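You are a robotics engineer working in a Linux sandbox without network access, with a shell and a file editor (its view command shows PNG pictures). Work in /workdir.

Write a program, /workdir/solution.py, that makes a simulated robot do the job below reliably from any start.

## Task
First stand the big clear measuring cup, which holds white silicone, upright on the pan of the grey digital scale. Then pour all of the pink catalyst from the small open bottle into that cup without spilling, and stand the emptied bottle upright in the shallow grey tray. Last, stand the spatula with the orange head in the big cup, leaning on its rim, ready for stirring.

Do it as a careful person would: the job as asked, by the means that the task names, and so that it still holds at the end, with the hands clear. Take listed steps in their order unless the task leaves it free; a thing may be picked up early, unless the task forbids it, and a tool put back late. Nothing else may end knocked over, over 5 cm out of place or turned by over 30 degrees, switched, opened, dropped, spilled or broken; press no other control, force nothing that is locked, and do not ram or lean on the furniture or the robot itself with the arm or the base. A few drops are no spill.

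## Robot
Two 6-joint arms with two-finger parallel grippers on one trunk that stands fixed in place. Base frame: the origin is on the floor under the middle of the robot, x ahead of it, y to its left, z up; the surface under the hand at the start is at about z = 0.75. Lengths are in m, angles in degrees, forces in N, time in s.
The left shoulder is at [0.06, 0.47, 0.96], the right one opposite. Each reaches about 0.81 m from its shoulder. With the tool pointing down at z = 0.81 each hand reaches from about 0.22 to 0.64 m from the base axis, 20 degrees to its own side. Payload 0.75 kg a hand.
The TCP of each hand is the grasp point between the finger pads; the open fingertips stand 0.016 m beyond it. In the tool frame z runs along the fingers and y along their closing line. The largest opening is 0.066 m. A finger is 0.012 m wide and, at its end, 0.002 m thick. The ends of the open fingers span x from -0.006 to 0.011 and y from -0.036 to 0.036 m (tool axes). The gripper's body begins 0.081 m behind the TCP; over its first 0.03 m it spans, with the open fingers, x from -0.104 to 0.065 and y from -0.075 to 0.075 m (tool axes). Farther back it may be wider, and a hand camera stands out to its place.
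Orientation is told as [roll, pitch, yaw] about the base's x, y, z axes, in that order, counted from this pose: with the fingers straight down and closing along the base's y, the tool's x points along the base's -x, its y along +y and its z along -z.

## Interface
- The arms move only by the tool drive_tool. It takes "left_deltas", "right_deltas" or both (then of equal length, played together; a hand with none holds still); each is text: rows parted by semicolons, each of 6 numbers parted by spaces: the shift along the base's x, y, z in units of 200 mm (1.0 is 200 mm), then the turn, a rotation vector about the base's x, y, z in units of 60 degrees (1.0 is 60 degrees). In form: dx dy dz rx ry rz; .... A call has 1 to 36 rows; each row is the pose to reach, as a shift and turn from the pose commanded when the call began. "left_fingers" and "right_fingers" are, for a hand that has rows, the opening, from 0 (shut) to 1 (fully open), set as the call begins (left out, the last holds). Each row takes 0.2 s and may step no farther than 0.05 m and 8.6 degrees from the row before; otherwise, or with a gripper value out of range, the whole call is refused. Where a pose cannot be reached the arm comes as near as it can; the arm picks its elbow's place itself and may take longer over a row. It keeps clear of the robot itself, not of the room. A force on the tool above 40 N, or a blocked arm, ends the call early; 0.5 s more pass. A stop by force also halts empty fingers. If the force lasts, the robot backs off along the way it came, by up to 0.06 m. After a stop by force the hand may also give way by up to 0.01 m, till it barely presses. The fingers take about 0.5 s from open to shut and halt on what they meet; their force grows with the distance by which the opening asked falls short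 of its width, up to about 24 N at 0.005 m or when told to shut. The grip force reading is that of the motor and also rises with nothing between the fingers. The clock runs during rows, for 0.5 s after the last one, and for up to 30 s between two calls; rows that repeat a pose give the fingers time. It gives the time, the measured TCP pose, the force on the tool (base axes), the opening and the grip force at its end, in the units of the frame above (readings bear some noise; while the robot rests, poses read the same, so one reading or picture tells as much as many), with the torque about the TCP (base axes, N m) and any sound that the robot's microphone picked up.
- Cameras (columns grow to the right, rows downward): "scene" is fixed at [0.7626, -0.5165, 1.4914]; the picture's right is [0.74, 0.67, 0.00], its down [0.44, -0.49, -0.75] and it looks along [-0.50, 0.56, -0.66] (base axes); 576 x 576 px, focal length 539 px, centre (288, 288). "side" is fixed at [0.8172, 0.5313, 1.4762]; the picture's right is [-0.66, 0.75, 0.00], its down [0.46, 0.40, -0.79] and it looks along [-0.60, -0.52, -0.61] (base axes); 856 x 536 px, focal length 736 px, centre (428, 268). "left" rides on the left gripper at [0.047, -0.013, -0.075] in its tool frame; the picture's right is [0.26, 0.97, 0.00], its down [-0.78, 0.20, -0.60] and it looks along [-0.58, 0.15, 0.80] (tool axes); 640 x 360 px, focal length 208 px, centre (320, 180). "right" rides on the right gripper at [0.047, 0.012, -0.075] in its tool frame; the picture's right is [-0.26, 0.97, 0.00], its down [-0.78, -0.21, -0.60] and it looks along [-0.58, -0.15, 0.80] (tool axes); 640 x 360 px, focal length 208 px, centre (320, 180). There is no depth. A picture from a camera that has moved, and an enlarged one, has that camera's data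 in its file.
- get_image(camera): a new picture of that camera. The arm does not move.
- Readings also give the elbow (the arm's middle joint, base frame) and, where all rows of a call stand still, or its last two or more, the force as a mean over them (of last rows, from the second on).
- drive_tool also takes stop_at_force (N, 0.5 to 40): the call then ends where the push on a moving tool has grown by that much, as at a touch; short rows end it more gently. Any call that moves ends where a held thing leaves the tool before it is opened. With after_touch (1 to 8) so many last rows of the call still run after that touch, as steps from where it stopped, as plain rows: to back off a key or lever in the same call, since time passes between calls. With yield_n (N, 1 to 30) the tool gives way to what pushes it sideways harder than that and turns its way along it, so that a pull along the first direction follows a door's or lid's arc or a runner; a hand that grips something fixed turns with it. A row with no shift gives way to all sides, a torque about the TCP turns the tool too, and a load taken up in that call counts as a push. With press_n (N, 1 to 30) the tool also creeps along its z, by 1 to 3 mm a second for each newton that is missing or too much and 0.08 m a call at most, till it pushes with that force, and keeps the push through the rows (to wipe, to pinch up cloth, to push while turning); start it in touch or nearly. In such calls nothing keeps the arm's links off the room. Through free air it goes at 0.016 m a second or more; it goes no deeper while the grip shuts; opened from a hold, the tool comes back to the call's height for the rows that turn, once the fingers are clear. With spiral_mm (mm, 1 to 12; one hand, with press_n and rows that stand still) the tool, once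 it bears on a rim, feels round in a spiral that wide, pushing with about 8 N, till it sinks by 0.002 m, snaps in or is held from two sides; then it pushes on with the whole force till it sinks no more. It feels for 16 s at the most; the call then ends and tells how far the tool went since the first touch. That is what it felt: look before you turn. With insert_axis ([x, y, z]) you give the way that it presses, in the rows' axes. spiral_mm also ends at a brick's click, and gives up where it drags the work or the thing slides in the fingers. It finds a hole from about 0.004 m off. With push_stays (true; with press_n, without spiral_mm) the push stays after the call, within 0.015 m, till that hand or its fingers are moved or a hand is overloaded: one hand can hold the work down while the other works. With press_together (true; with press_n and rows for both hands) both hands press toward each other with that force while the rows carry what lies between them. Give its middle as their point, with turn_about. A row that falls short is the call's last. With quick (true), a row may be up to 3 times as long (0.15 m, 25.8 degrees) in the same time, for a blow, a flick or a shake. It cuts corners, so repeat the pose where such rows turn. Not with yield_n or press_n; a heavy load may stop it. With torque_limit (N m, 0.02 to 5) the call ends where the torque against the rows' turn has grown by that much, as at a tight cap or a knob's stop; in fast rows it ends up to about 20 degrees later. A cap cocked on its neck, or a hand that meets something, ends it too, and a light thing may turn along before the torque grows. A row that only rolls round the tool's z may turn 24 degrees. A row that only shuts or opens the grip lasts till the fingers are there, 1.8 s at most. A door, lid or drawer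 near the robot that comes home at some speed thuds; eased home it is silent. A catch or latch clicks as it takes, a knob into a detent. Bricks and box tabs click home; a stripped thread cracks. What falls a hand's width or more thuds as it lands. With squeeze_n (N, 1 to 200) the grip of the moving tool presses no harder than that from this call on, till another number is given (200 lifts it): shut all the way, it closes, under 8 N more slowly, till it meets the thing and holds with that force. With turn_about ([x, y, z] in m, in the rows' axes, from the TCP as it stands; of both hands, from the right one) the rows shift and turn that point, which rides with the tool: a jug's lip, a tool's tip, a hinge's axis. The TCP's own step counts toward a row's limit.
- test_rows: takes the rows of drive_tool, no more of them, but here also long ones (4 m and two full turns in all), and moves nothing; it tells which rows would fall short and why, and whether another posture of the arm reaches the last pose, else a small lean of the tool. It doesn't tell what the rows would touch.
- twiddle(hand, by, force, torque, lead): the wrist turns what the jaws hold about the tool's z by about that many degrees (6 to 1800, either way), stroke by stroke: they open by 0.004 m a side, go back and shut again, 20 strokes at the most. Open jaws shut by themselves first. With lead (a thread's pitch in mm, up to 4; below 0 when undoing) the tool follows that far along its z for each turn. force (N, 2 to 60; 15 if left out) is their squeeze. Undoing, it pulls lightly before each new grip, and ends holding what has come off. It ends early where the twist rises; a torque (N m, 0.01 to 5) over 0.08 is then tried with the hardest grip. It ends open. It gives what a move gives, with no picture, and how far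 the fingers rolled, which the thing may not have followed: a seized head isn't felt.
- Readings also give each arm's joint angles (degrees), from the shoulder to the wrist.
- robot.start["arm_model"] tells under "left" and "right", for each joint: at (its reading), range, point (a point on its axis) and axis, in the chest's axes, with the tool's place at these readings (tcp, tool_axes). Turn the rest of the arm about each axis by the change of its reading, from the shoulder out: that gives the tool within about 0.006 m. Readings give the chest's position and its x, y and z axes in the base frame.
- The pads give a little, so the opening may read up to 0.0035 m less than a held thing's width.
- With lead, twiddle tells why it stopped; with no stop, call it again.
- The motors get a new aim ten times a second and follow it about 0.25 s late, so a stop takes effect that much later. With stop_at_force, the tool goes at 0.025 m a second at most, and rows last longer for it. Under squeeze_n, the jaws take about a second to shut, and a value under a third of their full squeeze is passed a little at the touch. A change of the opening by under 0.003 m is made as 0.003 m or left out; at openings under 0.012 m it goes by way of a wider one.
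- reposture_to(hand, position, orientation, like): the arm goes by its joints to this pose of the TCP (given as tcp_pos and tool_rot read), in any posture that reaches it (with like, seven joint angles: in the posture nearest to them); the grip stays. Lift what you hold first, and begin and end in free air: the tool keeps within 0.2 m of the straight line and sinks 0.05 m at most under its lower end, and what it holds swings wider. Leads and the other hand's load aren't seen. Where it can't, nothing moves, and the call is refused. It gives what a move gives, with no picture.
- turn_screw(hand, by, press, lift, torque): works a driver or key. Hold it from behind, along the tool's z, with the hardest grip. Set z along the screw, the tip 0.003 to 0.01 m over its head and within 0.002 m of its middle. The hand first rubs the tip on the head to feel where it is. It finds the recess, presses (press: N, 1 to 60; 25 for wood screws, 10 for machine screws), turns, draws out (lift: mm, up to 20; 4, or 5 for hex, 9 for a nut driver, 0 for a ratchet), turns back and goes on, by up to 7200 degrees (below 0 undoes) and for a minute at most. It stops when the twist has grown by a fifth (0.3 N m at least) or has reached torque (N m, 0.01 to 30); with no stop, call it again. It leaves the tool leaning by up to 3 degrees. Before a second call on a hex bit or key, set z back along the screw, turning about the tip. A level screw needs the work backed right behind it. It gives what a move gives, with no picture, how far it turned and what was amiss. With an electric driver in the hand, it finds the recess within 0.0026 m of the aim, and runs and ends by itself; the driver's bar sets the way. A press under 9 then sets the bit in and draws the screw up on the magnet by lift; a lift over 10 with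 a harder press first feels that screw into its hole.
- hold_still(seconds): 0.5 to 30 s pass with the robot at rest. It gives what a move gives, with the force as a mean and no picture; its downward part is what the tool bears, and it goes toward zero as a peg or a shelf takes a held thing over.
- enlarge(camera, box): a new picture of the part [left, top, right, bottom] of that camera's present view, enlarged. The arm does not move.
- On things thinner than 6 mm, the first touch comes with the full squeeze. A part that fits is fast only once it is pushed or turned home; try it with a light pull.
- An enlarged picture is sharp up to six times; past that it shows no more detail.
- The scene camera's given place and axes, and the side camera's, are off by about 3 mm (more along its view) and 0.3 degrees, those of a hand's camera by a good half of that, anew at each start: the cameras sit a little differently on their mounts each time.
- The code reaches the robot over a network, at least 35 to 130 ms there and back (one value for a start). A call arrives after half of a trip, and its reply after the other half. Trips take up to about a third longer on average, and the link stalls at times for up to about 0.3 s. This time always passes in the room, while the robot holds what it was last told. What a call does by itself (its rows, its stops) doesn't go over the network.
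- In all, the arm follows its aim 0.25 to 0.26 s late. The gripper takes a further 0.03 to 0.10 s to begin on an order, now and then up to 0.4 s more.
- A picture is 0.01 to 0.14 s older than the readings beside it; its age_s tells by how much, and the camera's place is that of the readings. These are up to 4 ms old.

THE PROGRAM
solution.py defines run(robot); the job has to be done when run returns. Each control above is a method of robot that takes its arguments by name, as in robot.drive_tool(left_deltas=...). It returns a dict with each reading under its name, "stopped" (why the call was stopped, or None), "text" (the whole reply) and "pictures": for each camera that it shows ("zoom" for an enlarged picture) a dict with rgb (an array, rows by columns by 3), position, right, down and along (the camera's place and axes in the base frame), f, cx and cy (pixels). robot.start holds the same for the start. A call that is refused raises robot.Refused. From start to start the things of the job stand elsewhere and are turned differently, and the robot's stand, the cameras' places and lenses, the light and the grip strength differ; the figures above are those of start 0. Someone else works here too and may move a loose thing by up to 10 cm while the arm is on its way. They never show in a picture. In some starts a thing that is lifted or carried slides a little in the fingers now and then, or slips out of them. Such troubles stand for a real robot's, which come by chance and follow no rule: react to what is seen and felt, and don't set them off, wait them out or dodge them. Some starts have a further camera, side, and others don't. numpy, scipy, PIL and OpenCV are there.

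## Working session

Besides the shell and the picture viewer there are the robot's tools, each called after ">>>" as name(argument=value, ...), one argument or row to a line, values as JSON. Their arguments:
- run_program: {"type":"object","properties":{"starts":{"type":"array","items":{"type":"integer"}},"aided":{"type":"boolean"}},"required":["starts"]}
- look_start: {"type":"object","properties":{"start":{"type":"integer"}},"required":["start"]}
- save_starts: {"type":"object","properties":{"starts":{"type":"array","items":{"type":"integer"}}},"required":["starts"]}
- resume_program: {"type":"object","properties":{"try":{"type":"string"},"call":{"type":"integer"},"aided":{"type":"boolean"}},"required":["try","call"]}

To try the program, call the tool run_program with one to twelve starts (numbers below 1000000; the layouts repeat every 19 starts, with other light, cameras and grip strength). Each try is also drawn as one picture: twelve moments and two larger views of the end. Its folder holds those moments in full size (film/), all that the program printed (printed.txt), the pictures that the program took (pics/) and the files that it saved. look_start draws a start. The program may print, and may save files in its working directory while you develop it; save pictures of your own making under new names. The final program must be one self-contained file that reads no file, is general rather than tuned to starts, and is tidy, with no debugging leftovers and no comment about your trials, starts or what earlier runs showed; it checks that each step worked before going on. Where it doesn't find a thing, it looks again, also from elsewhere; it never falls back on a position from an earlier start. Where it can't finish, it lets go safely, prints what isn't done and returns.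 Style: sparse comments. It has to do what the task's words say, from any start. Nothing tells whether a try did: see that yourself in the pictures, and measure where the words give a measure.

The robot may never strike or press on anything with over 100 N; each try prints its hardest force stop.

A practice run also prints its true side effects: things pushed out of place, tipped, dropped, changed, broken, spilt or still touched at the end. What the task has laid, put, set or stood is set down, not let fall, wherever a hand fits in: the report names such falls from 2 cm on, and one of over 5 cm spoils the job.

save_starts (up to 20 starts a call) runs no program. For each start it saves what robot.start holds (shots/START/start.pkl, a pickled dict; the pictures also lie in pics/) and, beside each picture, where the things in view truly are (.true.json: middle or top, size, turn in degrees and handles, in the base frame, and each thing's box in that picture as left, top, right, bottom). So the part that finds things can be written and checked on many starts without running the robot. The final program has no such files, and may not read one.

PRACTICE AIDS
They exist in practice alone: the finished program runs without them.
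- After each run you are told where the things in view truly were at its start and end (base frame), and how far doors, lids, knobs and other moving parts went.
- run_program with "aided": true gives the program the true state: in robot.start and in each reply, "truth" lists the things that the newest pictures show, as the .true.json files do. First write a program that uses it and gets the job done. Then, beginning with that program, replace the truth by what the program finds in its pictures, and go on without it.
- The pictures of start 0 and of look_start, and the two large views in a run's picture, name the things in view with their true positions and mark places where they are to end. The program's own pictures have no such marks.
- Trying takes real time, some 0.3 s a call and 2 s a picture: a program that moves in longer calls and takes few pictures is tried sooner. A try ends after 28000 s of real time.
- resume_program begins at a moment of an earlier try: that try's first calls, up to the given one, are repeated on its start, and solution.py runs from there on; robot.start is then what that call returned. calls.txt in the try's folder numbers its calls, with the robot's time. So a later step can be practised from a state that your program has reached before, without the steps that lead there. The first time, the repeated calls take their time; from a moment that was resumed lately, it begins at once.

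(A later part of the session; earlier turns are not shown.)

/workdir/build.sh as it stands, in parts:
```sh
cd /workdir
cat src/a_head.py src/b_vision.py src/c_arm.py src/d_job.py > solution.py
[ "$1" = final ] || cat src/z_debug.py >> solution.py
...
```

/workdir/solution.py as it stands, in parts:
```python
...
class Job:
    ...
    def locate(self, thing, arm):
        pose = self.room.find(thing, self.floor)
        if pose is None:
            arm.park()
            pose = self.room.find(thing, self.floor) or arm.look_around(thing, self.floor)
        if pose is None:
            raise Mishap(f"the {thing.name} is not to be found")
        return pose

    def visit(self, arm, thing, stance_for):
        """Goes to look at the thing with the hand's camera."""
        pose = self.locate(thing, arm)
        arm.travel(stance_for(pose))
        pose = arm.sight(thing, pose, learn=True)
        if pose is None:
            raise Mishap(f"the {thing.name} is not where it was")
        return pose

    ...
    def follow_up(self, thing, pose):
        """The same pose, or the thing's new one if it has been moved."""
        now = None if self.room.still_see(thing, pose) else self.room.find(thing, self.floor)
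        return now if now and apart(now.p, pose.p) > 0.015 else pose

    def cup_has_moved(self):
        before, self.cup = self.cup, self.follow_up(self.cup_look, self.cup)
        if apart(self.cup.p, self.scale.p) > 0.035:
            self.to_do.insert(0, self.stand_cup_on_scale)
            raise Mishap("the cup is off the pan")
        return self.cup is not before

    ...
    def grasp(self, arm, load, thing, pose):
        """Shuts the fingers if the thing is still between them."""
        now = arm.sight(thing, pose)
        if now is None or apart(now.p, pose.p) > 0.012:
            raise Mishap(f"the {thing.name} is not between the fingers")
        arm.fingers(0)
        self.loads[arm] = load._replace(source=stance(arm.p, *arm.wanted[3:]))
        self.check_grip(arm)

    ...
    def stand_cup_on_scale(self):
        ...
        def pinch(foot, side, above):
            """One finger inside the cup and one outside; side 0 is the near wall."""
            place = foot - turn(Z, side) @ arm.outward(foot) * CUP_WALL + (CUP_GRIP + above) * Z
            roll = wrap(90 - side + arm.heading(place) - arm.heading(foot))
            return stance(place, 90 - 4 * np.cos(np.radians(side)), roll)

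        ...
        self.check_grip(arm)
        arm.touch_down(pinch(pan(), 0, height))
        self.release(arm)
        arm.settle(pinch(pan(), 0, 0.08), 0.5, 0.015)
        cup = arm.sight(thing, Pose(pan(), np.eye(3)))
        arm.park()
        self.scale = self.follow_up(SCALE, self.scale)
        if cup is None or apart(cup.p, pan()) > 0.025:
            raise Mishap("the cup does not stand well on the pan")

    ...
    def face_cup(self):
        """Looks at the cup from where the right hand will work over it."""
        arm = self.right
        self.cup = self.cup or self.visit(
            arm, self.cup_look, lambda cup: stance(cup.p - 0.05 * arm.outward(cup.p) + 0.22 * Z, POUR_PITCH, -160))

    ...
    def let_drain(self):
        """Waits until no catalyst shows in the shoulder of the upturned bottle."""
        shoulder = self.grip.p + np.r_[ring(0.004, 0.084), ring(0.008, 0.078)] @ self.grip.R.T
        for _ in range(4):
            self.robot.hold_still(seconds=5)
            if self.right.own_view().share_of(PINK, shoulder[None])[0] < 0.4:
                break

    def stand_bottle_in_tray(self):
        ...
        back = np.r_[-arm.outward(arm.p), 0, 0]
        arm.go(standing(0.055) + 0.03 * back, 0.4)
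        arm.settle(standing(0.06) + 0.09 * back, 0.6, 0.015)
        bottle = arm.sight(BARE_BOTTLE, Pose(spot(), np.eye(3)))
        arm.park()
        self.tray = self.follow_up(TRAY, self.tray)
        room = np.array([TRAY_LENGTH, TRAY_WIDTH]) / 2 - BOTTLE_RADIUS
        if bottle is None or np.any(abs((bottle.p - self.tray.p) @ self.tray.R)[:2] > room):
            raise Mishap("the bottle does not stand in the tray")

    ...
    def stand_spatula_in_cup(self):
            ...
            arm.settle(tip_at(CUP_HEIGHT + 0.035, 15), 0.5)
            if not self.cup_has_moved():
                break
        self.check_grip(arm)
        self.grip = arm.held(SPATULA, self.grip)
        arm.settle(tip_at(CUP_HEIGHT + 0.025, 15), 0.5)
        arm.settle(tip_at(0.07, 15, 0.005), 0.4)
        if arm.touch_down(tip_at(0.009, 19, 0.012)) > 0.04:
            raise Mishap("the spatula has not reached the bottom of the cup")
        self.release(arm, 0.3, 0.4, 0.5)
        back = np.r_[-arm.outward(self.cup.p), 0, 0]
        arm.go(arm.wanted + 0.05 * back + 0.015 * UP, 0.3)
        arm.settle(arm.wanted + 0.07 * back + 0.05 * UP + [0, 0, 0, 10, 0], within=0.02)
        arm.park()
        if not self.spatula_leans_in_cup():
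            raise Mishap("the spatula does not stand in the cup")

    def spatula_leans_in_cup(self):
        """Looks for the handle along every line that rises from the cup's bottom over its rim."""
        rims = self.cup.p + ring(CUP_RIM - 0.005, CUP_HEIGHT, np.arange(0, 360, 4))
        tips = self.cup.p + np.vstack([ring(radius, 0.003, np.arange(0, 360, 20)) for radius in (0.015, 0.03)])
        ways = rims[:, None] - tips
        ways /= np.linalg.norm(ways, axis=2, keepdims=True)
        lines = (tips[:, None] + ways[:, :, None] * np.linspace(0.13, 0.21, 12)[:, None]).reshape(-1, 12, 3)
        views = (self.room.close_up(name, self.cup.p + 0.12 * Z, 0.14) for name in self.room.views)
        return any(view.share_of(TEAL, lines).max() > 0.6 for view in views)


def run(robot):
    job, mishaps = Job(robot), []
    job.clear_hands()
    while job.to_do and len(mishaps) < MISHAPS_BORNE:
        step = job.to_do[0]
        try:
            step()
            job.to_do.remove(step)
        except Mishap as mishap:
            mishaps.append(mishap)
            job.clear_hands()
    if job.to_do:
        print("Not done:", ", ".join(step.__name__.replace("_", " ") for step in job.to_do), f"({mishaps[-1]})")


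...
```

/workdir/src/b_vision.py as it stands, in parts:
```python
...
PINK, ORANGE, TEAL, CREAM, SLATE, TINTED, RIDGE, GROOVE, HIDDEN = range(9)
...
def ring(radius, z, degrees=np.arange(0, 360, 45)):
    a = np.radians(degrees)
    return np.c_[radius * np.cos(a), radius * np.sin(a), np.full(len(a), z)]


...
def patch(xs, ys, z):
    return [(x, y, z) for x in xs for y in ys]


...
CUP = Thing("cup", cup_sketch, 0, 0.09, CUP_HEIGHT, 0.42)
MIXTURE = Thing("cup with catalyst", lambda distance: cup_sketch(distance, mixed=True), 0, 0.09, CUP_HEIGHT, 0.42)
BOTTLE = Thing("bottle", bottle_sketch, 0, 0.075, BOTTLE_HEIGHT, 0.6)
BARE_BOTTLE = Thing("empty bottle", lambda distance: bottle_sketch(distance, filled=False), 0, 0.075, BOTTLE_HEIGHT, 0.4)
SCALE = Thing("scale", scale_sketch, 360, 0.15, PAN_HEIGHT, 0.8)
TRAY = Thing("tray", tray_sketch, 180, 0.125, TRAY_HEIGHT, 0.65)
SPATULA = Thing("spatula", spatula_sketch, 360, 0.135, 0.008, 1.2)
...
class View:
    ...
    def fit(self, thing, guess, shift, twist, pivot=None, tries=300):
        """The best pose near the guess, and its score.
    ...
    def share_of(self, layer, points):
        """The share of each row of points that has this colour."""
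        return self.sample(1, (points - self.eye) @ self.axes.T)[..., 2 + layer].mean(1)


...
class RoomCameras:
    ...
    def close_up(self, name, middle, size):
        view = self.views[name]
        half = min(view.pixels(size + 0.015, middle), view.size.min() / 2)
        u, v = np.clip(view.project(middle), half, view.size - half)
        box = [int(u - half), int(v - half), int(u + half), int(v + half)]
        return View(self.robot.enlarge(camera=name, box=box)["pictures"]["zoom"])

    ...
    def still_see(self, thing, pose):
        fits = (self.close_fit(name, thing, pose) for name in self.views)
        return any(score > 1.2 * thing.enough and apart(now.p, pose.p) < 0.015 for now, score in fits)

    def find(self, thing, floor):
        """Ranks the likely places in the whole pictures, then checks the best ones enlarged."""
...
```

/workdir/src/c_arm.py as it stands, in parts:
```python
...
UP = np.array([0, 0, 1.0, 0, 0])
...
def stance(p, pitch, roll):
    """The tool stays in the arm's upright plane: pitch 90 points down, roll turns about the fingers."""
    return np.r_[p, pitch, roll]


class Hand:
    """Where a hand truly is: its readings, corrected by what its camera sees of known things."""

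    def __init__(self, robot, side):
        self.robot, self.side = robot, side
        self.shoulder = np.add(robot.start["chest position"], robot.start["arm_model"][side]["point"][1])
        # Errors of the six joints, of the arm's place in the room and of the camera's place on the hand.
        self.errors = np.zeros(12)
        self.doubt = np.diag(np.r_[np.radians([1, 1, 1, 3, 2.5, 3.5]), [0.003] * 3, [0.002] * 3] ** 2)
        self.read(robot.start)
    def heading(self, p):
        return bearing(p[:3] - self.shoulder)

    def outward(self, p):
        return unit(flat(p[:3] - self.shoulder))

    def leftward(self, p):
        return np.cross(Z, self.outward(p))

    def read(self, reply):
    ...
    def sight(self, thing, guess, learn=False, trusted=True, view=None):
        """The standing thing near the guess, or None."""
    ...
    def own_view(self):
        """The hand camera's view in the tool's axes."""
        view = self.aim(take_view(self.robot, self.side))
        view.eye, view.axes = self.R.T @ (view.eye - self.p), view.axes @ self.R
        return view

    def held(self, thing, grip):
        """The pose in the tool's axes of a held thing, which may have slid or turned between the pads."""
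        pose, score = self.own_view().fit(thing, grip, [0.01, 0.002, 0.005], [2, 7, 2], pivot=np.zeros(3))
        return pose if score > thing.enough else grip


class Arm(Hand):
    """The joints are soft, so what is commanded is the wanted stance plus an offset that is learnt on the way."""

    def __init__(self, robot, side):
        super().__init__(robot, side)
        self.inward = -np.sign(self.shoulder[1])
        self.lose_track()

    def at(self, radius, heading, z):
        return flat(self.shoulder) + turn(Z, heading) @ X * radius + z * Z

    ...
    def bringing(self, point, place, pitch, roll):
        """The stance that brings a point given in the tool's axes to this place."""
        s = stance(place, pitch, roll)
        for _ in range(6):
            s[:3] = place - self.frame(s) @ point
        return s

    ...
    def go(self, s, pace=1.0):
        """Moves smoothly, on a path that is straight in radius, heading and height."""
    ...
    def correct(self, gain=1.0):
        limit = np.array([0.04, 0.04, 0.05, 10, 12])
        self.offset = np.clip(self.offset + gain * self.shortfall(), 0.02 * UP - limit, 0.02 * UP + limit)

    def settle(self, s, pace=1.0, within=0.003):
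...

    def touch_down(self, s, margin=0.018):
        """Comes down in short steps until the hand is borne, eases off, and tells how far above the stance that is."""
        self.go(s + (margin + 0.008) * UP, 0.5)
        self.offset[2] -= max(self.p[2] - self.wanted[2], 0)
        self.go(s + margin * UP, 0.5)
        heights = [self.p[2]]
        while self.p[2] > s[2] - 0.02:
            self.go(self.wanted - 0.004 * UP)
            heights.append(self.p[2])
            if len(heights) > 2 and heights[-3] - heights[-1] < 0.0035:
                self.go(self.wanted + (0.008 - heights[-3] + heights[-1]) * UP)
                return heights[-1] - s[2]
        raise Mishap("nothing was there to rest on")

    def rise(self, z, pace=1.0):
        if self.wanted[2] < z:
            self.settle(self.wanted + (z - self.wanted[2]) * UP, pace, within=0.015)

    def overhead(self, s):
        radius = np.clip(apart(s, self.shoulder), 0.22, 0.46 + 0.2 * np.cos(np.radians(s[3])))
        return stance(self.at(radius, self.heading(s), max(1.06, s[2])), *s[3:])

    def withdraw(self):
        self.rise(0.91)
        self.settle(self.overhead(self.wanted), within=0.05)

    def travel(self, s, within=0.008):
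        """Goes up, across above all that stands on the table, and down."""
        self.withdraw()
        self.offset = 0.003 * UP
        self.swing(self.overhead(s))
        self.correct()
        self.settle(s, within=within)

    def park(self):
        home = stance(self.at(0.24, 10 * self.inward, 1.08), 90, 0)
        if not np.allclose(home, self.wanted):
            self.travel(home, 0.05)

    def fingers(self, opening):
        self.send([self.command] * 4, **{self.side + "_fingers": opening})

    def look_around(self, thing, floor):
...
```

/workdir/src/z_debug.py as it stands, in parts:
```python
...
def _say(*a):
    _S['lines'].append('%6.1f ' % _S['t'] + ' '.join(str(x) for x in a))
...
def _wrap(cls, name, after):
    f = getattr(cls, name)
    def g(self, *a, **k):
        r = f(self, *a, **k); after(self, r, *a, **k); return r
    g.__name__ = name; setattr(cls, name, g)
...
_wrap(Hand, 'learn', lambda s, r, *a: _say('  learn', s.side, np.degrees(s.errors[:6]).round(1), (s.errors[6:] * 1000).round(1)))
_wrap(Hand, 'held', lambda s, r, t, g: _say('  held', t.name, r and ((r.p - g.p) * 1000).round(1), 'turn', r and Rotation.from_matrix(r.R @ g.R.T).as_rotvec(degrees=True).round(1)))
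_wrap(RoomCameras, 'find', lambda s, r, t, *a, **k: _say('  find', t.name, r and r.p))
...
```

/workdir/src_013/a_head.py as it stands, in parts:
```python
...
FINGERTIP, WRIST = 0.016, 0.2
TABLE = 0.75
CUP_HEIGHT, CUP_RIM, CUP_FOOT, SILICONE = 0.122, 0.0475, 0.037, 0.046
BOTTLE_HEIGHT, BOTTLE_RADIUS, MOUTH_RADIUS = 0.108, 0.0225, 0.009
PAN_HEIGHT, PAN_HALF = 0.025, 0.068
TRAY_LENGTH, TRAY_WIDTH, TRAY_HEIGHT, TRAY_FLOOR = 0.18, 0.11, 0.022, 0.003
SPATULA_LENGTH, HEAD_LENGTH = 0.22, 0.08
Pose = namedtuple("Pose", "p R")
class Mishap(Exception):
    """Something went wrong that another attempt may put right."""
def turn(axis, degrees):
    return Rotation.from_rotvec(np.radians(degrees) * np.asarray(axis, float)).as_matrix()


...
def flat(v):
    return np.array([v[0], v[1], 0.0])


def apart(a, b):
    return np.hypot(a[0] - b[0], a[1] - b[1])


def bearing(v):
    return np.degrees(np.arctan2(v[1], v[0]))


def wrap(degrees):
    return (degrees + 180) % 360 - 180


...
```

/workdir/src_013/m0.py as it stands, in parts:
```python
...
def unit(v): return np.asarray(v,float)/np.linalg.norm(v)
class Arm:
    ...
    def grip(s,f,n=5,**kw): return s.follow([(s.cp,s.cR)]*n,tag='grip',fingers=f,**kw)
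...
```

View /workdir/my/z.png

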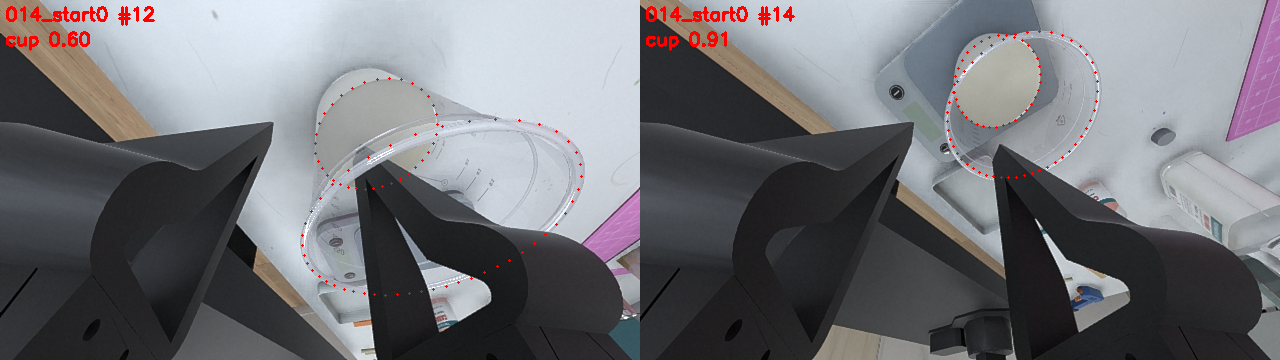

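```bash
cd /workdir; python - <<'E'
p='src/c_arm.py'; s=open(p).read()
a=s.index('    def held('); b=s.index('class Arm')
s=s[:a]+'''    def held(self, thing, grip):
        """The pose in the tool's axes of a held thing: the same, unless it has plainly slid or turned."""
        pose, score = self.own_view().fit(thing, grip, [0.012, 0.002, 0.01], [2, 7, 2], pivot=np.zeros(3))
        turned = np.degrees(Rotation.from_matrix(pose.R @ grip.R.T).magnitude())
        return pose if score > thing.enough and (slide(grip, pose) > 0.008 or turned > 8) else grip


'''+s[b:]
s=s.replace('''class Hand:
''','''def slide(grip, later):
    """How far the part of a thing that was between the pads has moved."""
    return np.linalg.norm(later.p - later.R @ grip.R.T @ grip.p)


class Hand:
''')
a=s.index('    def touch_down('); b=s.index('    def rise')
s=s[:a]+'''    def touch_down(self, s, margin=0.018, depth=0.02):
        """Comes down in short steps until the hand is borne, eases off, and tells how far above the stance it is."""
        if self.p[2] > s[2] + margin + 0.012:
            self.go(s + (margin + 0.008) * UP, 0.5)
            self.offset[2] -= max(self.p[2] - self.wanted[2], 0)
        self.go(s + min(margin, self.p[2] - s[2]) * UP, 0.5)
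        free_lag = 0.005
        while self.p[2] > s[2] - depth:
            height = self.p[2]
            self.go(self.wanted - 0.003 * UP)
            lag = self.p[2] - self.command[2]
            if height - self.p[2] > 0.0015:
                free_lag = lag
            elif lag > free_lag + 0.003:
                self.go(self.wanted + (lag - free_lag) * UP)
                break
        return self.p[2] - s[2]

'''+s[b:]
open(p,'w').write(s)
p='src/b_vision.py'; s=open(p).read()
s=s.replace("0, 0.075, BOTTLE_HEIGHT, 0.4)","0, 0.075, BOTTLE_HEIGHT, 0.5)")
open(p,'w').write(s)
E
cat > src/d_job.py <<'E'
# ---------------------------------------------------------------- the job

CUP_GRIP, CUP_WALL = 0.087, 0.0435
BOTTLE_GRIP, BOTTLE_DEPTH, BOTTLE_PITCH, POUR_PITCH = 0.052, 0.008, 36, 5
SPATULA_GRIP = 0.165
HALF_OPEN = 0.6
MISHAPS_BORNE = 10


class Load:
    """A thing in the fingers: where it came from, and its pose in the tool's axes."""

    def __init__(self, arm, thing, pose, widths, opening):
        self.arm, self.thing, self.widths, self.opening = arm, thing, widths, opening
        self.source, (self.pitch, self.roll) = pose.p, arm.wanted[3:]
        frame, place = arm.frame(arm.wanted), flat(arm.wanted) + arm.p[2] * Z
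        self.first = self.grip = arm.held(thing, Pose(frame.T @ (pose.p - place), frame.T @ pose.R))

    def gripped(self):
        return self.widths[0] < self.arm.width < self.widths[1]

    def check(self, limit=np.inf):
        """Follows a slide between the pads; one beyond the limit calls for a new grip."""
        if not self.gripped():
            raise Mishap(f"the {self.thing.name} is not in the grip")
        self.grip = self.arm.held(self.thing, self.grip)
        if slide(self.first, self.grip) > limit:
            raise Mishap(f"the {self.thing.name} has slid in the fingers")

    def point(self, own):
        return self.grip.p + self.grip.R @ own

    def standing(self, place):
        """The stance in which the thing stands at this place as it stood before."""
        turned = Rotation.from_matrix(self.grip.R @ self.first.R.T).as_rotvec(degrees=True)[1]
        pitch = self.pitch + np.clip(-turned * np.cos(np.radians(self.roll)), -8, 20)
        return self.arm.bringing(self.grip.p, place, pitch, self.roll)


class Job:
    def __init__(self, robot):
        self.robot = robot
        self.left, self.right = Arm(robot, "left"), Arm(robot, "right")
        self.room = RoomCameras(robot)
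        self.scale = self.cup = self.tray = self.load = None
        self.cup_look = CUP
        self.to_do = [self.stand_cup_on_scale, self.pour_catalyst_into_cup,
                      self.stand_bottle_in_tray, self.stand_spatula_in_cup]

    # ------------------------------------------------------------ finding

    def floor(self, thing, x, y):
        if self.scale is None or thing is SCALE:
            return TABLE + 0 * x
        return TABLE + PAN_HEIGHT * (np.maximum(abs(x - self.scale.p[0]), abs(y - self.scale.p[1])) < PAN_HALF)

    def locate(self, thing, arm):
        pose = self.room.find(thing, self.floor)
        if pose is None:
            arm.park()
            pose = self.room.find(thing, self.floor) or arm.look_around(thing, self.floor)
        if pose is None:
            raise Mishap(f"the {thing.name} is not to be found")
        return pose

    def visit(self, arm, thing, stance_for):
        """Goes to look at the thing with the hand's camera."""
        pose = self.locate(thing, arm)
        arm.travel(stance_for(pose))
        pose = arm.sight(thing, pose, learn=True)
        if pose is None:
            raise Mishap(f"the {thing.name} is not where it was")
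        return pose

    @staticmethod
    def home_in(arm, thing, pose, stance_for):
        for _ in range(3):
            arm.settle(stance_for(pose), within=0.005)
            guess, pose = pose, arm.sight(thing, pose)
            if pose is None:
                raise Mishap(f"the {thing.name} is not where it was")
            if apart(pose.p, guess.p) < 0.008:
                break
        return pose

    def follow_up(self, thing, pose):
        """The same pose, or the thing's new one if it has been moved."""
        now = None if self.room.still_see(thing, pose) else self.room.find(thing, self.floor)
        return now if now and apart(now.p, pose.p) > 0.015 else pose

    def cup_has_moved(self):
        before, self.cup = self.cup, self.follow_up(self.cup_look, self.cup)
        if apart(self.cup.p, self.scale.p) > 0.035:
            self.to_do.insert(0, self.stand_cup_on_scale)
            raise Mishap("the cup is off the pan")
        return self.cup is not before

    def tray_has_moved(self):
        before, self.tray = self.tray, self.follow_up(TRAY, self.tray)
        return self.tray is not before

    # ------------------------------------------------------------ holding

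    def pick_up(self, arm, thing, pose, widths, opening):
        """Shuts the fingers if the thing is still between them, and lifts it a little to try the grip."""
        now = arm.sight(thing, pose)
        if now is None or apart(now.p, pose.p) > 0.012:
            raise Mishap(f"the {thing.name} is not between the fingers")
        arm.fingers(0)
        self.load = Load(arm, thing, pose, widths, opening)
        if self.load.gripped():
            arm.rise(arm.p[2] + 0.028, 0.4)
        self.load.check(0.012)

    def set_down(self, place):
        if abs(self.load.arm.touch_down(self.load.standing(place))) > 0.015:
            raise Mishap(f"the {self.load.thing.name} does not rest where it should")
        self.release()

    def release(self):
        self.load.arm.fingers(self.load.opening)
        self.load = None

    def put_back(self):
        load, arm = self.load, self.load.arm
        if load.gripped():
            home = load.standing(load.source)
            if apart(arm.p, home) > 0.03 or abs(arm.wanted[4] - home[4]) > 20:
                arm.withdraw()
                arm.go(arm.overhead(home), 0.6)
            if arm.p[2] > home[2] + 0.06:
                arm.settle(home + 0.05 * UP, 0.6)
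                load.check()
            arm.touch_down(load.standing(load.source))
        self.release()

    def clear_hands(self):
        for _ in range(3):
            try:
                if self.load:
                    self.put_back()
                self.left.park()
                self.right.park()
                return
            except Mishap:
                continue

    # ------------------------------------------------------------ the cup

    def stand_cup_on_scale(self):
        arm, thing = self.left, self.cup_look

        def pinch(foot, side, above):
            """One finger inside the cup and one outside; side 0 is the near wall."""
            place = foot - turn(Z, side) @ arm.outward(foot) * CUP_WALL + (CUP_GRIP + above) * Z
            roll = wrap(90 - side + arm.heading(place) - arm.heading(foot))
            return stance(place, 90 - 4 * np.cos(np.radians(side)), roll)

        def side_for(cup):
            return 0 if apart(cup.p, arm.shoulder) > 0.25 and cup.p[0] > 0.27 else 180

        def pan():
            return flat(self.scale.p) + (TABLE + PAN_HEIGHT) * Z

        arm.fingers(HALF_OPEN)
        self.cup = None
        self.scale = self.scale or self.visit(arm, SCALE, lambda scale: pinch(scale.p, 30, 0.125))
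        cup = self.visit(arm, thing, lambda cup: pinch(cup.p, side_for(cup), 0.09))
        side = 0 if arm.wanted[4] > 0 else 180
        cup = self.home_in(arm, thing, cup, lambda cup: pinch(cup.p, side, 0.07))
        arm.settle(pinch(cup.p, side, 0), 0.5)
        self.pick_up(arm, thing, cup, (0.001, 0.012), HALF_OPEN)
        arm.rise(self.load.standing(pan())[2] + 0.04, 0.4)
        self.load.check(0.02)
        self.scale = self.follow_up(SCALE, self.scale)
        arm.settle(self.load.standing(pan() + 0.04 * Z), 0.5)
        self.load.check()
        self.set_down(pan())
        arm.settle(arm.wanted + 0.085 * UP, 0.5, 0.015)
        cup = arm.sight(thing, Pose(pan(), np.eye(3)))
        arm.park()
        self.scale = self.follow_up(SCALE, self.scale)
        if cup is None or apart(cup.p, pan()) > 0.025:
            raise Mishap("the cup does not stand well on the pan")

    # ------------------------------------------------------------ the bottle

    def face_cup(self):
        """Looks at the cup from where the right hand will work over it."""
        arm = self.right
        self.cup = self.cup or self.visit(
            arm, self.cup_look, lambda cup: stance(cup.p - 0.05 * arm.outward(cup.p) + 0.22 * Z, POUR_PITCH, -160))

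    def face_tray(self):
        arm = self.right
        self.tray = self.tray or self.visit(
            arm, TRAY, lambda tray: stance(tray.p - 0.04 * arm.outward(tray.p) + 0.2 * Z, 25, -160))

    def take_bottle(self, thing):
        arm = self.right

        def behind(bottle, distance):
            radius = max(apart(bottle.p, arm.shoulder) + BOTTLE_DEPTH - distance, 0.29)
            place = arm.at(radius, arm.heading(bottle.p), bottle.p[2] + BOTTLE_GRIP + 0.3 * distance)
            return stance(place, BOTTLE_PITCH, 0)

        arm.fingers(1)
        bottle = self.visit(arm, thing, lambda bottle: behind(bottle, 0.11))
        bottle = self.home_in(arm, thing, bottle, lambda bottle: behind(bottle, 0.06))
        arm.settle(behind(bottle, 0), 0.4)
        self.pick_up(arm, BARE_BOTTLE, bottle, (0.036, 0.05), 1)
        clear = arm.wanted[:3] - 0.02 * arm.outward(arm.p) - 0.015 * arm.leftward(arm.p)
        arm.settle(stance(flat(clear) + 1.0 * Z, BOTTLE_PITCH, 0), 0.5, 0.015)
        self.load.check(0.02)

    def pour_catalyst_into_cup(self):
        arm = self.right

        def tipped(roll, above):
            spout = self.load.point((BOTTLE_HEIGHT + 0.012) * Z)
            s = arm.bringing(spout, self.cup.p - 0.008 * arm.outward(self.cup.p), POUR_PITCH, roll)
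            s[2] = self.cup.p[2] + CUP_HEIGHT + above
            return s

        if self.cup_look is MIXTURE:
            return
        arm.fingers(1)
        self.face_tray()
        self.face_cup()
        self.take_bottle(BOTTLE)
        self.cup_has_moved()
        for _ in range(3):
            arm.settle(tipped(0, 0.11), 0.5, 0.01)
            self.load.check(0.02)
            arm.go(tipped(-25, 0.095), 0.5)
            arm.settle(tipped(-50, 0.064), 0.5)
            if not self.cup_has_moved():
                break
            arm.rise(arm.wanted[2] + 0.05, 0.5)
        self.load.check()
        for roll in range(-65, -171, -15):
            arm.correct(0.7)
            arm.go(tipped(roll, 0.064), 0.35)
        self.let_drain()
        self.cup_look = MIXTURE
        arm.settle(tipped(-170, 0.11), 0.5, 0.015)
        for roll in (-130, -90, -50, 0):
            arm.correct(0.7)
            arm.go(tipped(roll, 0.11))

    def let_drain(self):
        """Waits until no catalyst shows in the shoulder of the upturned bottle."""
        shoulder = np.array([[self.load.point(p) for p in np.r_[ring(0.004, 0.084), ring(0.008, 0.078)]]])
        for _ in range(4):
            self.robot.hold_still(seconds=5)
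            if self.right.own_view().share_of(PINK, shoulder)[0] < 0.4:
                break

    def spot_in_tray(self):
        """Near the tray's middle, but within the arm's reach and out of the hand's way to the cup."""
        shifts = np.array(patch(np.linspace(-0.04, 0.04, 17), np.linspace(-0.012, 0.012, 5), 0))
        spots = flat(self.tray.p) + shifts @ self.tray.R.T + (TABLE + TRAY_FLOOR) * Z
        costs = [np.linalg.norm(shift) + 6 * max(0.295 - spot[0], 0) + 3 * max(0.19 - apart(spot, self.scale.p), 0)
                 for shift, spot in zip(shifts, spots)]
        return spots[np.argmin(costs)]

    def stand_bottle_in_tray(self):
        arm = self.right
        if self.load is None:
            self.take_bottle(BARE_BOTTLE)
        self.load.check()
        arm.go(self.load.standing(self.spot_in_tray() + 0.19 * Z), 0.6)
        self.tray_has_moved()
        for _ in range(3):
            self.load.check()
            arm.settle(self.load.standing(self.spot_in_tray() + 0.055 * Z), 0.6)
            if not self.tray_has_moved():
                break
        self.load.check()
        spot = self.spot_in_tray()
        self.set_down(spot)
        start, back = arm.wanted, np.r_[-arm.outward(arm.p), 0, 0]
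        arm.go(start + 0.06 * UP + 0.035 * back, 0.4)
        arm.settle(start + 0.07 * UP + 0.1 * back, 0.6, 0.015)
        bottle = arm.sight(BARE_BOTTLE, Pose(spot, np.eye(3)))
        arm.park()
        self.tray_has_moved()
        room = np.array([TRAY_LENGTH, TRAY_WIDTH]) / 2 - BOTTLE_RADIUS
        if bottle is None or np.any(abs((bottle.p - self.tray.p) @ self.tray.R)[:2] > room):
            raise Mishap("the bottle does not stand in the tray")

    # ------------------------------------------------------------ the spatula

    def take_spatula(self):
        arm = self.right

        def over(spatula, above):
            place = flat(spatula.p + spatula.R[:, 0] * (SPATULA_LENGTH / 2 - SPATULA_GRIP))
            roll = wrap(arm.heading(place) - bearing(spatula.R[:, 0]))
            return stance(place + (spatula.p[2] + FINGERTIP + above) * Z, 90, roll)

        arm.fingers(HALF_OPEN)
        spatula = self.visit(arm, SPATULA, lambda spatula: over(spatula, 0.13))
        spatula = self.home_in(arm, SPATULA, spatula, lambda spatula: over(spatula, 0.055))
        arm.settle(over(spatula, 0.04))
        arm.touch_down(over(spatula, 0), 0.013)
        self.pick_up(arm, SPATULA, spatula, (0.009, 0.019), HALF_OPEN)

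    def stand_spatula_in_cup(self):
        arm = self.right

        def tip_at(height, pitch, across=0.0):
            """The head hangs down; the handle leans away from the hand and toward one finger."""
            lean = unit(1.25 * arm.outward(self.cup.p) - side * arm.leftward(self.cup.p))
            tip = self.load.point([SPATULA_LENGTH / 2, 0, 0.004])
            return arm.bringing(tip, self.cup.p + height * Z - across * lean, pitch, side * 168)

        self.face_cup()
        self.take_spatula()
        side = 1 if arm.wanted[4] > 0 else -1
        arm.withdraw()
        arm.go(stance(arm.at(0.42, arm.heading(arm.p), 1.06), 90, side * 168))
        self.cup_has_moved()
        arm.go(stance(arm.at(0.45, arm.heading(self.cup.p), 1.13), 15, side * 168), 0.7)
        for _ in range(3):
            self.load.check()
            arm.settle(tip_at(CUP_HEIGHT + 0.035, 5), 0.5)
            if not self.cup_has_moved():
                break
        self.load.check()
        arm.settle(tip_at(CUP_HEIGHT + 0.025, 5), 0.5)
        arm.settle(tip_at(0.07, 12, 0.005), 0.4)
        if arm.touch_down(tip_at(0.003, 15, 0.012), depth=0.002) > 0.04:
            raise Mishap("the spatula has not reached the bottom of the cup")
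        arm.fingers(0.35)
        self.release()
        arm.go(arm.wanted + np.r_[arm.R @ [0.08, 0, -0.03], 0, 0], 0.4)
        arm.settle(stance(self.cup.p - 0.13 * arm.outward(self.cup.p) + 0.3 * Z, *arm.wanted[3:]), 0.6, 0.02)
        arm.park()
        if not self.spatula_leans_in_cup():
            raise Mishap("the spatula does not stand in the cup")

    def spatula_leans_in_cup(self):
        """Looks for the handle along every line that rises from the cup's bottom over its rim."""
        rims = self.cup.p + ring(CUP_RIM - 0.005, CUP_HEIGHT, np.arange(0, 360, 4))
        tips = self.cup.p + np.vstack([ring(radius, 0.003, np.arange(0, 360, 20)) for radius in (0.015, 0.03)])
        ways = rims[:, None] - tips
        ways /= np.linalg.norm(ways, axis=2, keepdims=True)
        lines = (tips[:, None] + ways[:, :, None] * np.linspace(0.13, 0.21, 12)[:, None]).reshape(-1, 12, 3)
        views = (self.room.close_up(name, self.cup.p + 0.12 * Z, 0.14) for name in self.room.views)
        return any(view.share_of(TEAL, lines).max() > 0.6 for view in views)


def run(robot):
    job, mishaps = Job(robot), []
    job.clear_hands()
    while job.to_do and len(mishaps) < MISHAPS_BORNE:
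        step = job.to_do[0]
        try:
            step()
            job.to_do.remove(step)
        except Mishap as mishap:
            mishaps.append(mishap)
            job.clear_hands()
    if job.to_do:
        print("Not done:", ", ".join(step.__name__.replace("_", " ") for step in job.to_do), f"({mishaps[-1]})")
E
python - <<'E'
p='/workdir/src/z_debug.py'; s=open(p).read()
s=s.replace("_wrap(Hand, 'held', lambda s, r, t, g: _say(","_wrap(Hand, 'held', lambda s, r, t, g: r is g or _say(")
open(p,'w').write(s)
E
sh build.sh
```

```text
1096 solution.py
```

>>> run_program(
  starts=[7,6,8,10,11,12],
  aided=true,
)

```text
start 7: the program ran to its end; ended at 389 s after 334 calls; force stops 9, the hardest at 40 N; side effects: catalyst bottle tipped; catalyst bottle was dropped, not set down; picture: runs/016_start7/film.png
truly, at the start (base frame, m): big measuring cup middle [0.404, 0.28, 0.811], turned -14.0 degrees; scale pan top [0.392, 0.1, 0.775], turned -88.0 degrees; catalyst bottle middle [0.495, -0.13, 0.804], turned -125.0 degrees; drying tray middle [0.335, -0.109, 0.761], turned -42.0 degrees; mixing spatula middle [0.433, -0.356, 0.754], turned -115.0 degrees; scale power key middle [0.301, 0.147, 0.772], slid to -0.0 (shut 0.0, open 0.002); scale tare key middle [0.301, 0.053, 0.772], slid to -0.0 (shut 0.0, open 0.002); digital scale middle [0.37, 0.1, 0.762], turned -90.0 degrees; silicone can cap middle [0.61, -0.236, 0.92], turned -82.0 degrees
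truly, at the end (base frame, m): big measuring cup middle [0.395, 0.095, 0.836], turned -15.0 degrees; scale pan top [0.392, 0.1, 0.775], turned -88.0 degrees; catalyst bottle middle [0.387, 0.097, 0.868], turned -86.0 degrees; drying tray middle [0.335, -0.109, 0.761], turned -42.0 degrees; mixing spatula middle [0.433, -0.356, 0.754], turned -115.0 degrees; hot glue stick middle [0.28, -0.575, 0.755], turned -15.0 degrees; hot glue stick middle [0.27, -0.605, 0.755], turned -2.0 degrees; used stick with cured rubber on it middle [0.4, -0.6, 0.751], turned -78.0 degrees; silicone can cap middle [0.61, -0.236, 0.92], turned -82.0 degrees; small measuring cup middle [0.58, -0.425, 0.788], turned -70.0 degrees; scale power key middle [0.301, 0.147, 0.772], slid to -0.0 (shut 0.0, open 0.002); can of silicone middle [0.615, -0.268, 0.843], turned -82.0 degrees; glue gun trigger middle [0.31, -0.747, 0.766], turned to -0.0 degrees (shut 0.0, open 20.0)
truly, parts that move: scale power key slides from 0 (shut) to 2 (open) mm: -0 at the start, -0 to -0 on the way, -0 at the end; scale tare key slides from 0 (shut) to 2 (open) mm: -0 at the start, -0 to -0 on the way, -0 at the end; glue gun trigger turns from 0 (shut) to 20 (open) degrees: -0 at the start, -0 to -0 on the way, -0 at the end
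Not done: stand bottle in tray, stand spatula in cup (stopped in row 4 (right hand): the force on the tool passed its limit at 40 N (the readings are from after the stop); the commanded pose is now the measured one)
t 389.1 real 1265 pics 176 done 2 ['171.7 empty bottle is not in the grip', '193.8 MISHAP stopped in row 4 (right hand): the force on the', '216.8 MISHAP stopped in row 4 (right hand): the force on the', '240.4 MISHAP stopped in row 3 (right hand): the force on the', '264.1 MISHAP stopped in row 4 (right hand): the force on the']

start 6: the program ran to its end; ended at 378 s after 316 calls; force stops 21, the hardest at 40 N; side effects: none; picture: runs/016_start6/film.png
truly, at the start (base frame, m): big measuring cup middle [0.443, 0.26, 0.811], turned 70.0 degrees; scale pan top [0.442, 0.1, 0.775], turned -88.0 degrees; catalyst bottle middle [0.454, -0.047, 0.804], turned -75.0 degrees; drying tray middle [0.308, -0.079, 0.761], turned 175.0 degrees; mixing spatula middle [0.416, -0.306, 0.754], turned -7.0 degrees; scale power key middle [0.351, 0.147, 0.772], slid to -0.0 (shut 0.0, open 0.002); scale tare key middle [0.351, 0.053, 0.772], slid to -0.0 (shut 0.0, open 0.002); digital scale middle [0.42, 0.1, 0.762], turned -90.0 degrees
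truly, at the end (base frame, m): big measuring cup middle [0.452, 0.1, 0.836], turned 69.0 degrees; scale pan top [0.442, 0.1, 0.775], turned -88.0 degrees; catalyst bottle middle [0.309, -0.077, 0.808], turned -65.0 degrees; drying tray middle [0.309, -0.078, 0.761], turned 175.0 degrees; mixing spatula middle [0.416, -0.306, 0.754], turned -7.0 degrees; hot glue stick middle [0.33, -0.575, 0.755], turned -15.0 degrees; hot glue stick middle [0.32, -0.605, 0.755], turned -2.0 degrees; used stick with cured rubber on it middle [0.45, -0.6, 0.751], turned -78.0 degrees; scale power key middle [0.351, 0.147, 0.772], slid to -0.0 (shut 0.0, open 0.002); silicone can cap middle [0.66, -0.236, 0.92], turned -82.0 degrees; small measuring cup middle [0.63, -0.425, 0.788], turned -70.0 degrees
truly, parts that move: scale power key slides from 0 (shut) to 2 (open) mm: -0 at the start, -0 to -0 on the way, -0 at the end; scale tare key slides from 0 (shut) to 2 (open) mm: -0 at the start, -0 to -0 on the way, -0 at the end
Not done: stand bottle in tray, stand spatula in cup (stopped in row 3 (right hand): the force on the tool passed its limit at 40 N (the readings are from after the stop); the commanded pose is now the measured one)
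t 377.9 real 1112 pics 141 done 2 ['209.8 bottle does not stand in the tray', '225.1 empty bottle is not where it was', '249.1 right hand fell short', '251.7 MISHAP stopped in row 3 (right hand): the force on the', '253.9 MISHAP stopped in row 3 (right hand): the force on the']

start 8: the program ran to its end; ended at 426 s after 333 calls; force stops 5, the hardest at 48 N; side effects: none; picture: runs/016_start8/film.png
truly, at the start (base frame, m): big measuring cup middle [0.486, 0.244, 0.811], turned 167.0 degrees; scale pan top [0.392, 0.05, 0.775], turned -88.0 degrees; catalyst bottle middle [0.544, -0.073, 0.804], turned -124.0 degrees; drying tray middle [0.409, -0.137, 0.761], turned 101.0 degrees; mixing spatula middle [0.281, -0.357, 0.754], turned -55.0 degrees; scale power key middle [0.301, 0.097, 0.772], slid to -0.0 (shut 0.0, open 0.002); scale tare key middle [0.301, 0.003, 0.772], slid to -0.0 (shut 0.0, open 0.002); digital scale middle [0.37, 0.05, 0.762], turned -90.0 degrees; silicone can cap middle [0.61, -0.286, 0.92], turned -82.0 degrees
truly, at the end (base frame, m): big measuring cup middle [0.413, 0.051, 0.836], turned 157.0 degrees; scale pan top [0.392, 0.05, 0.775], turned -88.0 degrees; catalyst bottle middle [0.415, -0.138, 0.808], turned -120.0 degrees; drying tray middle [0.411, -0.135, 0.761], turned 101.0 degrees; mixing spatula middle [0.44, 0.054, 0.875], turned -168.0 degrees; silicone can cap middle [0.61, -0.286, 0.92], turned -82.0 degrees; hot glue stick middle [0.28, -0.625, 0.755], turned -15.0 degrees; hot glue stick middle [0.27, -0.655, 0.755], turned -2.0 degrees; used stick with cured rubber on it middle [0.4, -0.65, 0.751], turned -78.0 degrees; small measuring cup middle [0.58, -0.475, 0.788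], turned -70.0 degrees; can of silicone middle [0.615, -0.318, 0.843], turned -82.0 degrees; microfibre cloth middle [0.565, 0.568, 0.761], its own corners [[0.489, 0.651, 0.753], [0.486, 0.641, 0.759], [0.473, 0.636, 0.762], [0.495, 0.652, 0.77]], 27% lying open; notebook middle [0.315, 0.735, 0.756], turned 7.0 degrees
truly, parts that move: scale power key slides from 0 (shut) to 2 (open) mm: -0 at the start, -0 to -0 on the way, -0 at the end; scale tare key slides from 0 (shut) to 2 (open) mm: -0 at the start, -0 to -0 on the way, -0 at the end; glue gun trigger turns from 0 (shut) to 20 (open) degrees: -0 at the start, -0 to -0 on the way, -0 at the end; degasser door turns from 0 (shut) to 105 (open) degrees: 0 at the start, 0 to 0 on the way, 0 at the end
t 426.0 real 1172 pics 103 done 4 ['226.2 MISHAP stopped in row 2 (right hand): the force on the', '255.1 MISHAP stopped in row 2 (right hand): the force on the', '286.7 MISHAP stopped in row 1 (right hand): the force on the', '313.7 MISHAP stopped in row 1 (right hand): the force on the', '340.1 MISHAP stopped in row 2 (right hand): the force on the']

start 10: the program ran to its end; ended at 424 s after 357 calls; force stops 5, the hardest at 40 N; side effects: none; picture: runs/016_start10/film.png
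truly, at the start (base frame, m): big measuring cup middle [0.322, 0.272, 0.811], turned 116.0 degrees; scale pan top [0.392, 0.1, 0.775], turned -88.0 degrees; catalyst bottle middle [0.425, -0.048, 0.804], turned 72.0 degrees; drying tray middle [0.373, -0.161, 0.761], turned -11.0 degrees; mixing spatula middle [0.445, -0.326, 0.754], turned -172.0 degrees; scale power key middle [0.301, 0.147, 0.772], slid to -0.0 (shut 0.0, open 0.002); scale tare key middle [0.301, 0.053, 0.772], slid to -0.0 (shut 0.0, open 0.002); digital scale middle [0.37, 0.1, 0.762], turned -90.0 degrees; silicone can cap middle [0.61, -0.236, 0.92], turned -82.0 degrees
truly, at the end (base frame, m): big measuring cup middle [0.391, 0.097, 0.836], turned 104.0 degrees; scale pan top [0.392, 0.1, 0.775], turned -88.0 degrees; catalyst bottle middle [0.377, -0.161, 0.808], turned 66.0 degrees; drying tray middle [0.375, -0.16, 0.761], turned -11.0 degrees; mixing spatula middle [0.445, -0.326, 0.754], turned -172.0 degrees; hot glue stick middle [0.28, -0.575, 0.755], turned -15.0 degrees; hot glue stick middle [0.27, -0.605, 0.755], turned -2.0 degrees; used stick with cured rubber on it middle [0.4, -0.6, 0.751], turned -78.0 degrees; silicone can cap middle [0.61, -0.236, 0.92], turned -82.0 degrees; small measuring cup middle [0.58, -0.425, 0.788], turned -70.0 degrees; scale power key middle [0.301, 0.147, 0.772], slid to -0.0 (shut 0.0, open 0.002); can of silicone middle [0.615, -0.268, 0.843], turned -82.0 degrees; glue gun trigger middle [0.31, -0.747, 0.766], turned to -0.0 degrees (shut 0.0, open 20.0)
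truly, parts that move: scale power key slides from 0 (shut) to 2 (open) mm: -0 at the start, -0 to -0 on the way, -0 at the end; scale tare key slides from 0 (shut) to 2 (open) mm: -0 at the start, -0 to -0 on the way, -0 at the end; glue gun trigger turns from 0 (shut) to 20 (open) degrees: -0 at the start, -0 to -0 on the way, -0 at the end
Not done: stand bottle in tray, stand spatula in cup (the right hand fell short)
t 424.1 real 1239 pics 178 done 2 ['206.0 bottle does not stand in the tray', '222.8 right hand fell short', '226.1 MISHAP stopped in row 3 (right hand): the force on the', '246.7 right hand fell short', '270.4 right hand fell short']

start 11: the program ran to its end; ended at 454 s after 365 calls; force stops 5, the hardest at 42 N; side effects: none; picture: runs/016_start11/film.png
truly, at the start (base frame, m): big measuring cup middle [0.516, 0.272, 0.811], turned -69.0 degrees; scale pan top [0.392, 0.1, 0.775], turned -88.0 degrees; catalyst bottle middle [0.501, -0.09, 0.804], turned 34.0 degrees; drying tray middle [0.301, -0.087, 0.761], turned 87.0 degrees; mixing spatula middle [0.296, -0.307, 0.754], turned 77.0 degrees; scale power key middle [0.301, 0.147, 0.772], slid to -0.0 (shut 0.0, open 0.002); scale tare key middle [0.301, 0.053, 0.772], slid to -0.0 (shut 0.0, open 0.002); digital scale middle [0.37, 0.1, 0.762], turned -90.0 degrees; silicone can cap middle [0.61, -0.236, 0.92], turned -82.0 degrees
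truly, at the end (base frame, m): big measuring cup middle [0.414, 0.101, 0.836], turned -80.0 degrees; scale pan top [0.392, 0.1, 0.775], turned -88.0 degrees; catalyst bottle middle [0.303, -0.084, 0.808], turned 50.0 degrees; drying tray middle [0.302, -0.085, 0.761], turned 87.0 degrees; mixing spatula middle [0.425, 0.124, 0.874], turned -119.0 degrees; hot glue stick middle [0.28, -0.575, 0.755], turned -15.0 degrees; hot glue stick middle [0.27, -0.605, 0.755], turned -2.0 degrees; used stick with cured rubber on it middle [0.4, -0.6, 0.751], turned -78.0 degrees; silicone can cap middle [0.61, -0.236, 0.92], turned -82.0 degrees; small measuring cup middle [0.58, -0.425, 0.788], turned -70.0 degrees; scale power key middle [0.301, 0.147, 0.772], slid to -0.0 (shut 0.0, open 0.002); can of silicone middle [0.615, -0.268, 0.843], turned -82.0 degrees; glue gun trigger middle [0.31, -0.747, 0.766], turned to -0.0 degrees (shut 0.0, open 20.0)
truly, parts that move: scale power key slides from 0 (shut) to 2 (open) mm: -0 at the start, -0 to -0 on the way, -0 at the end; scale tare key slides from 0 (shut) to 2 (open) mm: -0 at the start, -0 to -0 on the way, -0 at the end; glue gun trigger turns from 0 (shut) to 20 (open) degrees: -0 at the start, -0 to -0 on the way, -0 at the end
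t 454.1 real 1300 pics 115 done 4 ['228.5 MISHAP stopped in row 2 (right hand): the force on the', '253.9 MISHAP stopped in row 2 (right hand): the force on the', '278.9 MISHAP stopped in row 1 (right hand): the force on the', '304.1 MISHAP stopped in row 2 (right hand): the force on the', '335.6 MISHAP stopped in row 6 (right hand): the held thing l']

start 12: the program ran to its end; ended at 290 s after 205 calls; force stops 0; side effects: none; picture: runs/016_start12/film.png
truly, at the start (base frame, m): big measuring cup middle [0.374, 0.285, 0.811], turned -124.0 degrees; scale pan top [0.492, 0.1, 0.775], turned -88.0 degrees; catalyst bottle middle [0.534, -0.045, 0.804], turned -112.0 degrees; drying tray middle [0.381, -0.092, 0.761], turned -177.0 degrees; mixing spatula middle [0.532, -0.301, 0.754], turned -127.0 degrees; scale power key middle [0.401, 0.147, 0.772], slid to -0.0 (shut 0.0, open 0.002); scale tare key middle [0.401, 0.053, 0.772], slid to -0.0 (shut 0.0, open 0.002); digital scale middle [0.47, 0.1, 0.762], turned -90.0 degrees
truly, at the end (base frame, m): big measuring cup middle [0.494, 0.107, 0.836], turned -124.0 degrees; scale pan top [0.492, 0.1, 0.775], turned -88.0 degrees; catalyst bottle middle [0.38, -0.087, 0.808], turned -104.0 degrees; drying tray middle [0.382, -0.091, 0.761], turned -177.0 degrees; mixing spatula middle [0.493, 0.132, 0.874], turned -84.0 degrees; hot glue stick middle [0.38, -0.575, 0.755], turned -15.0 degrees; hot glue stick middle [0.37, -0.605, 0.755], turned -2.0 degrees; used stick with cured rubber on it middle [0.5, -0.6, 0.751], turned -78.0 degrees; scale power key middle [0.401, 0.147, 0.772], slid to -0.0 (shut 0.0, open 0.002)
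truly, parts that move: scale power key slides from 0 (shut) to 2 (open) mm: -0 at the start, -0 to -0 on the way, -0 at the end; scale tare key slides from 0 (shut) to 2 (open) mm: -0 at the start, -0 to -0 on the way, -0 at the end
t 290.2 real 945 pics 70 done 4 []
```

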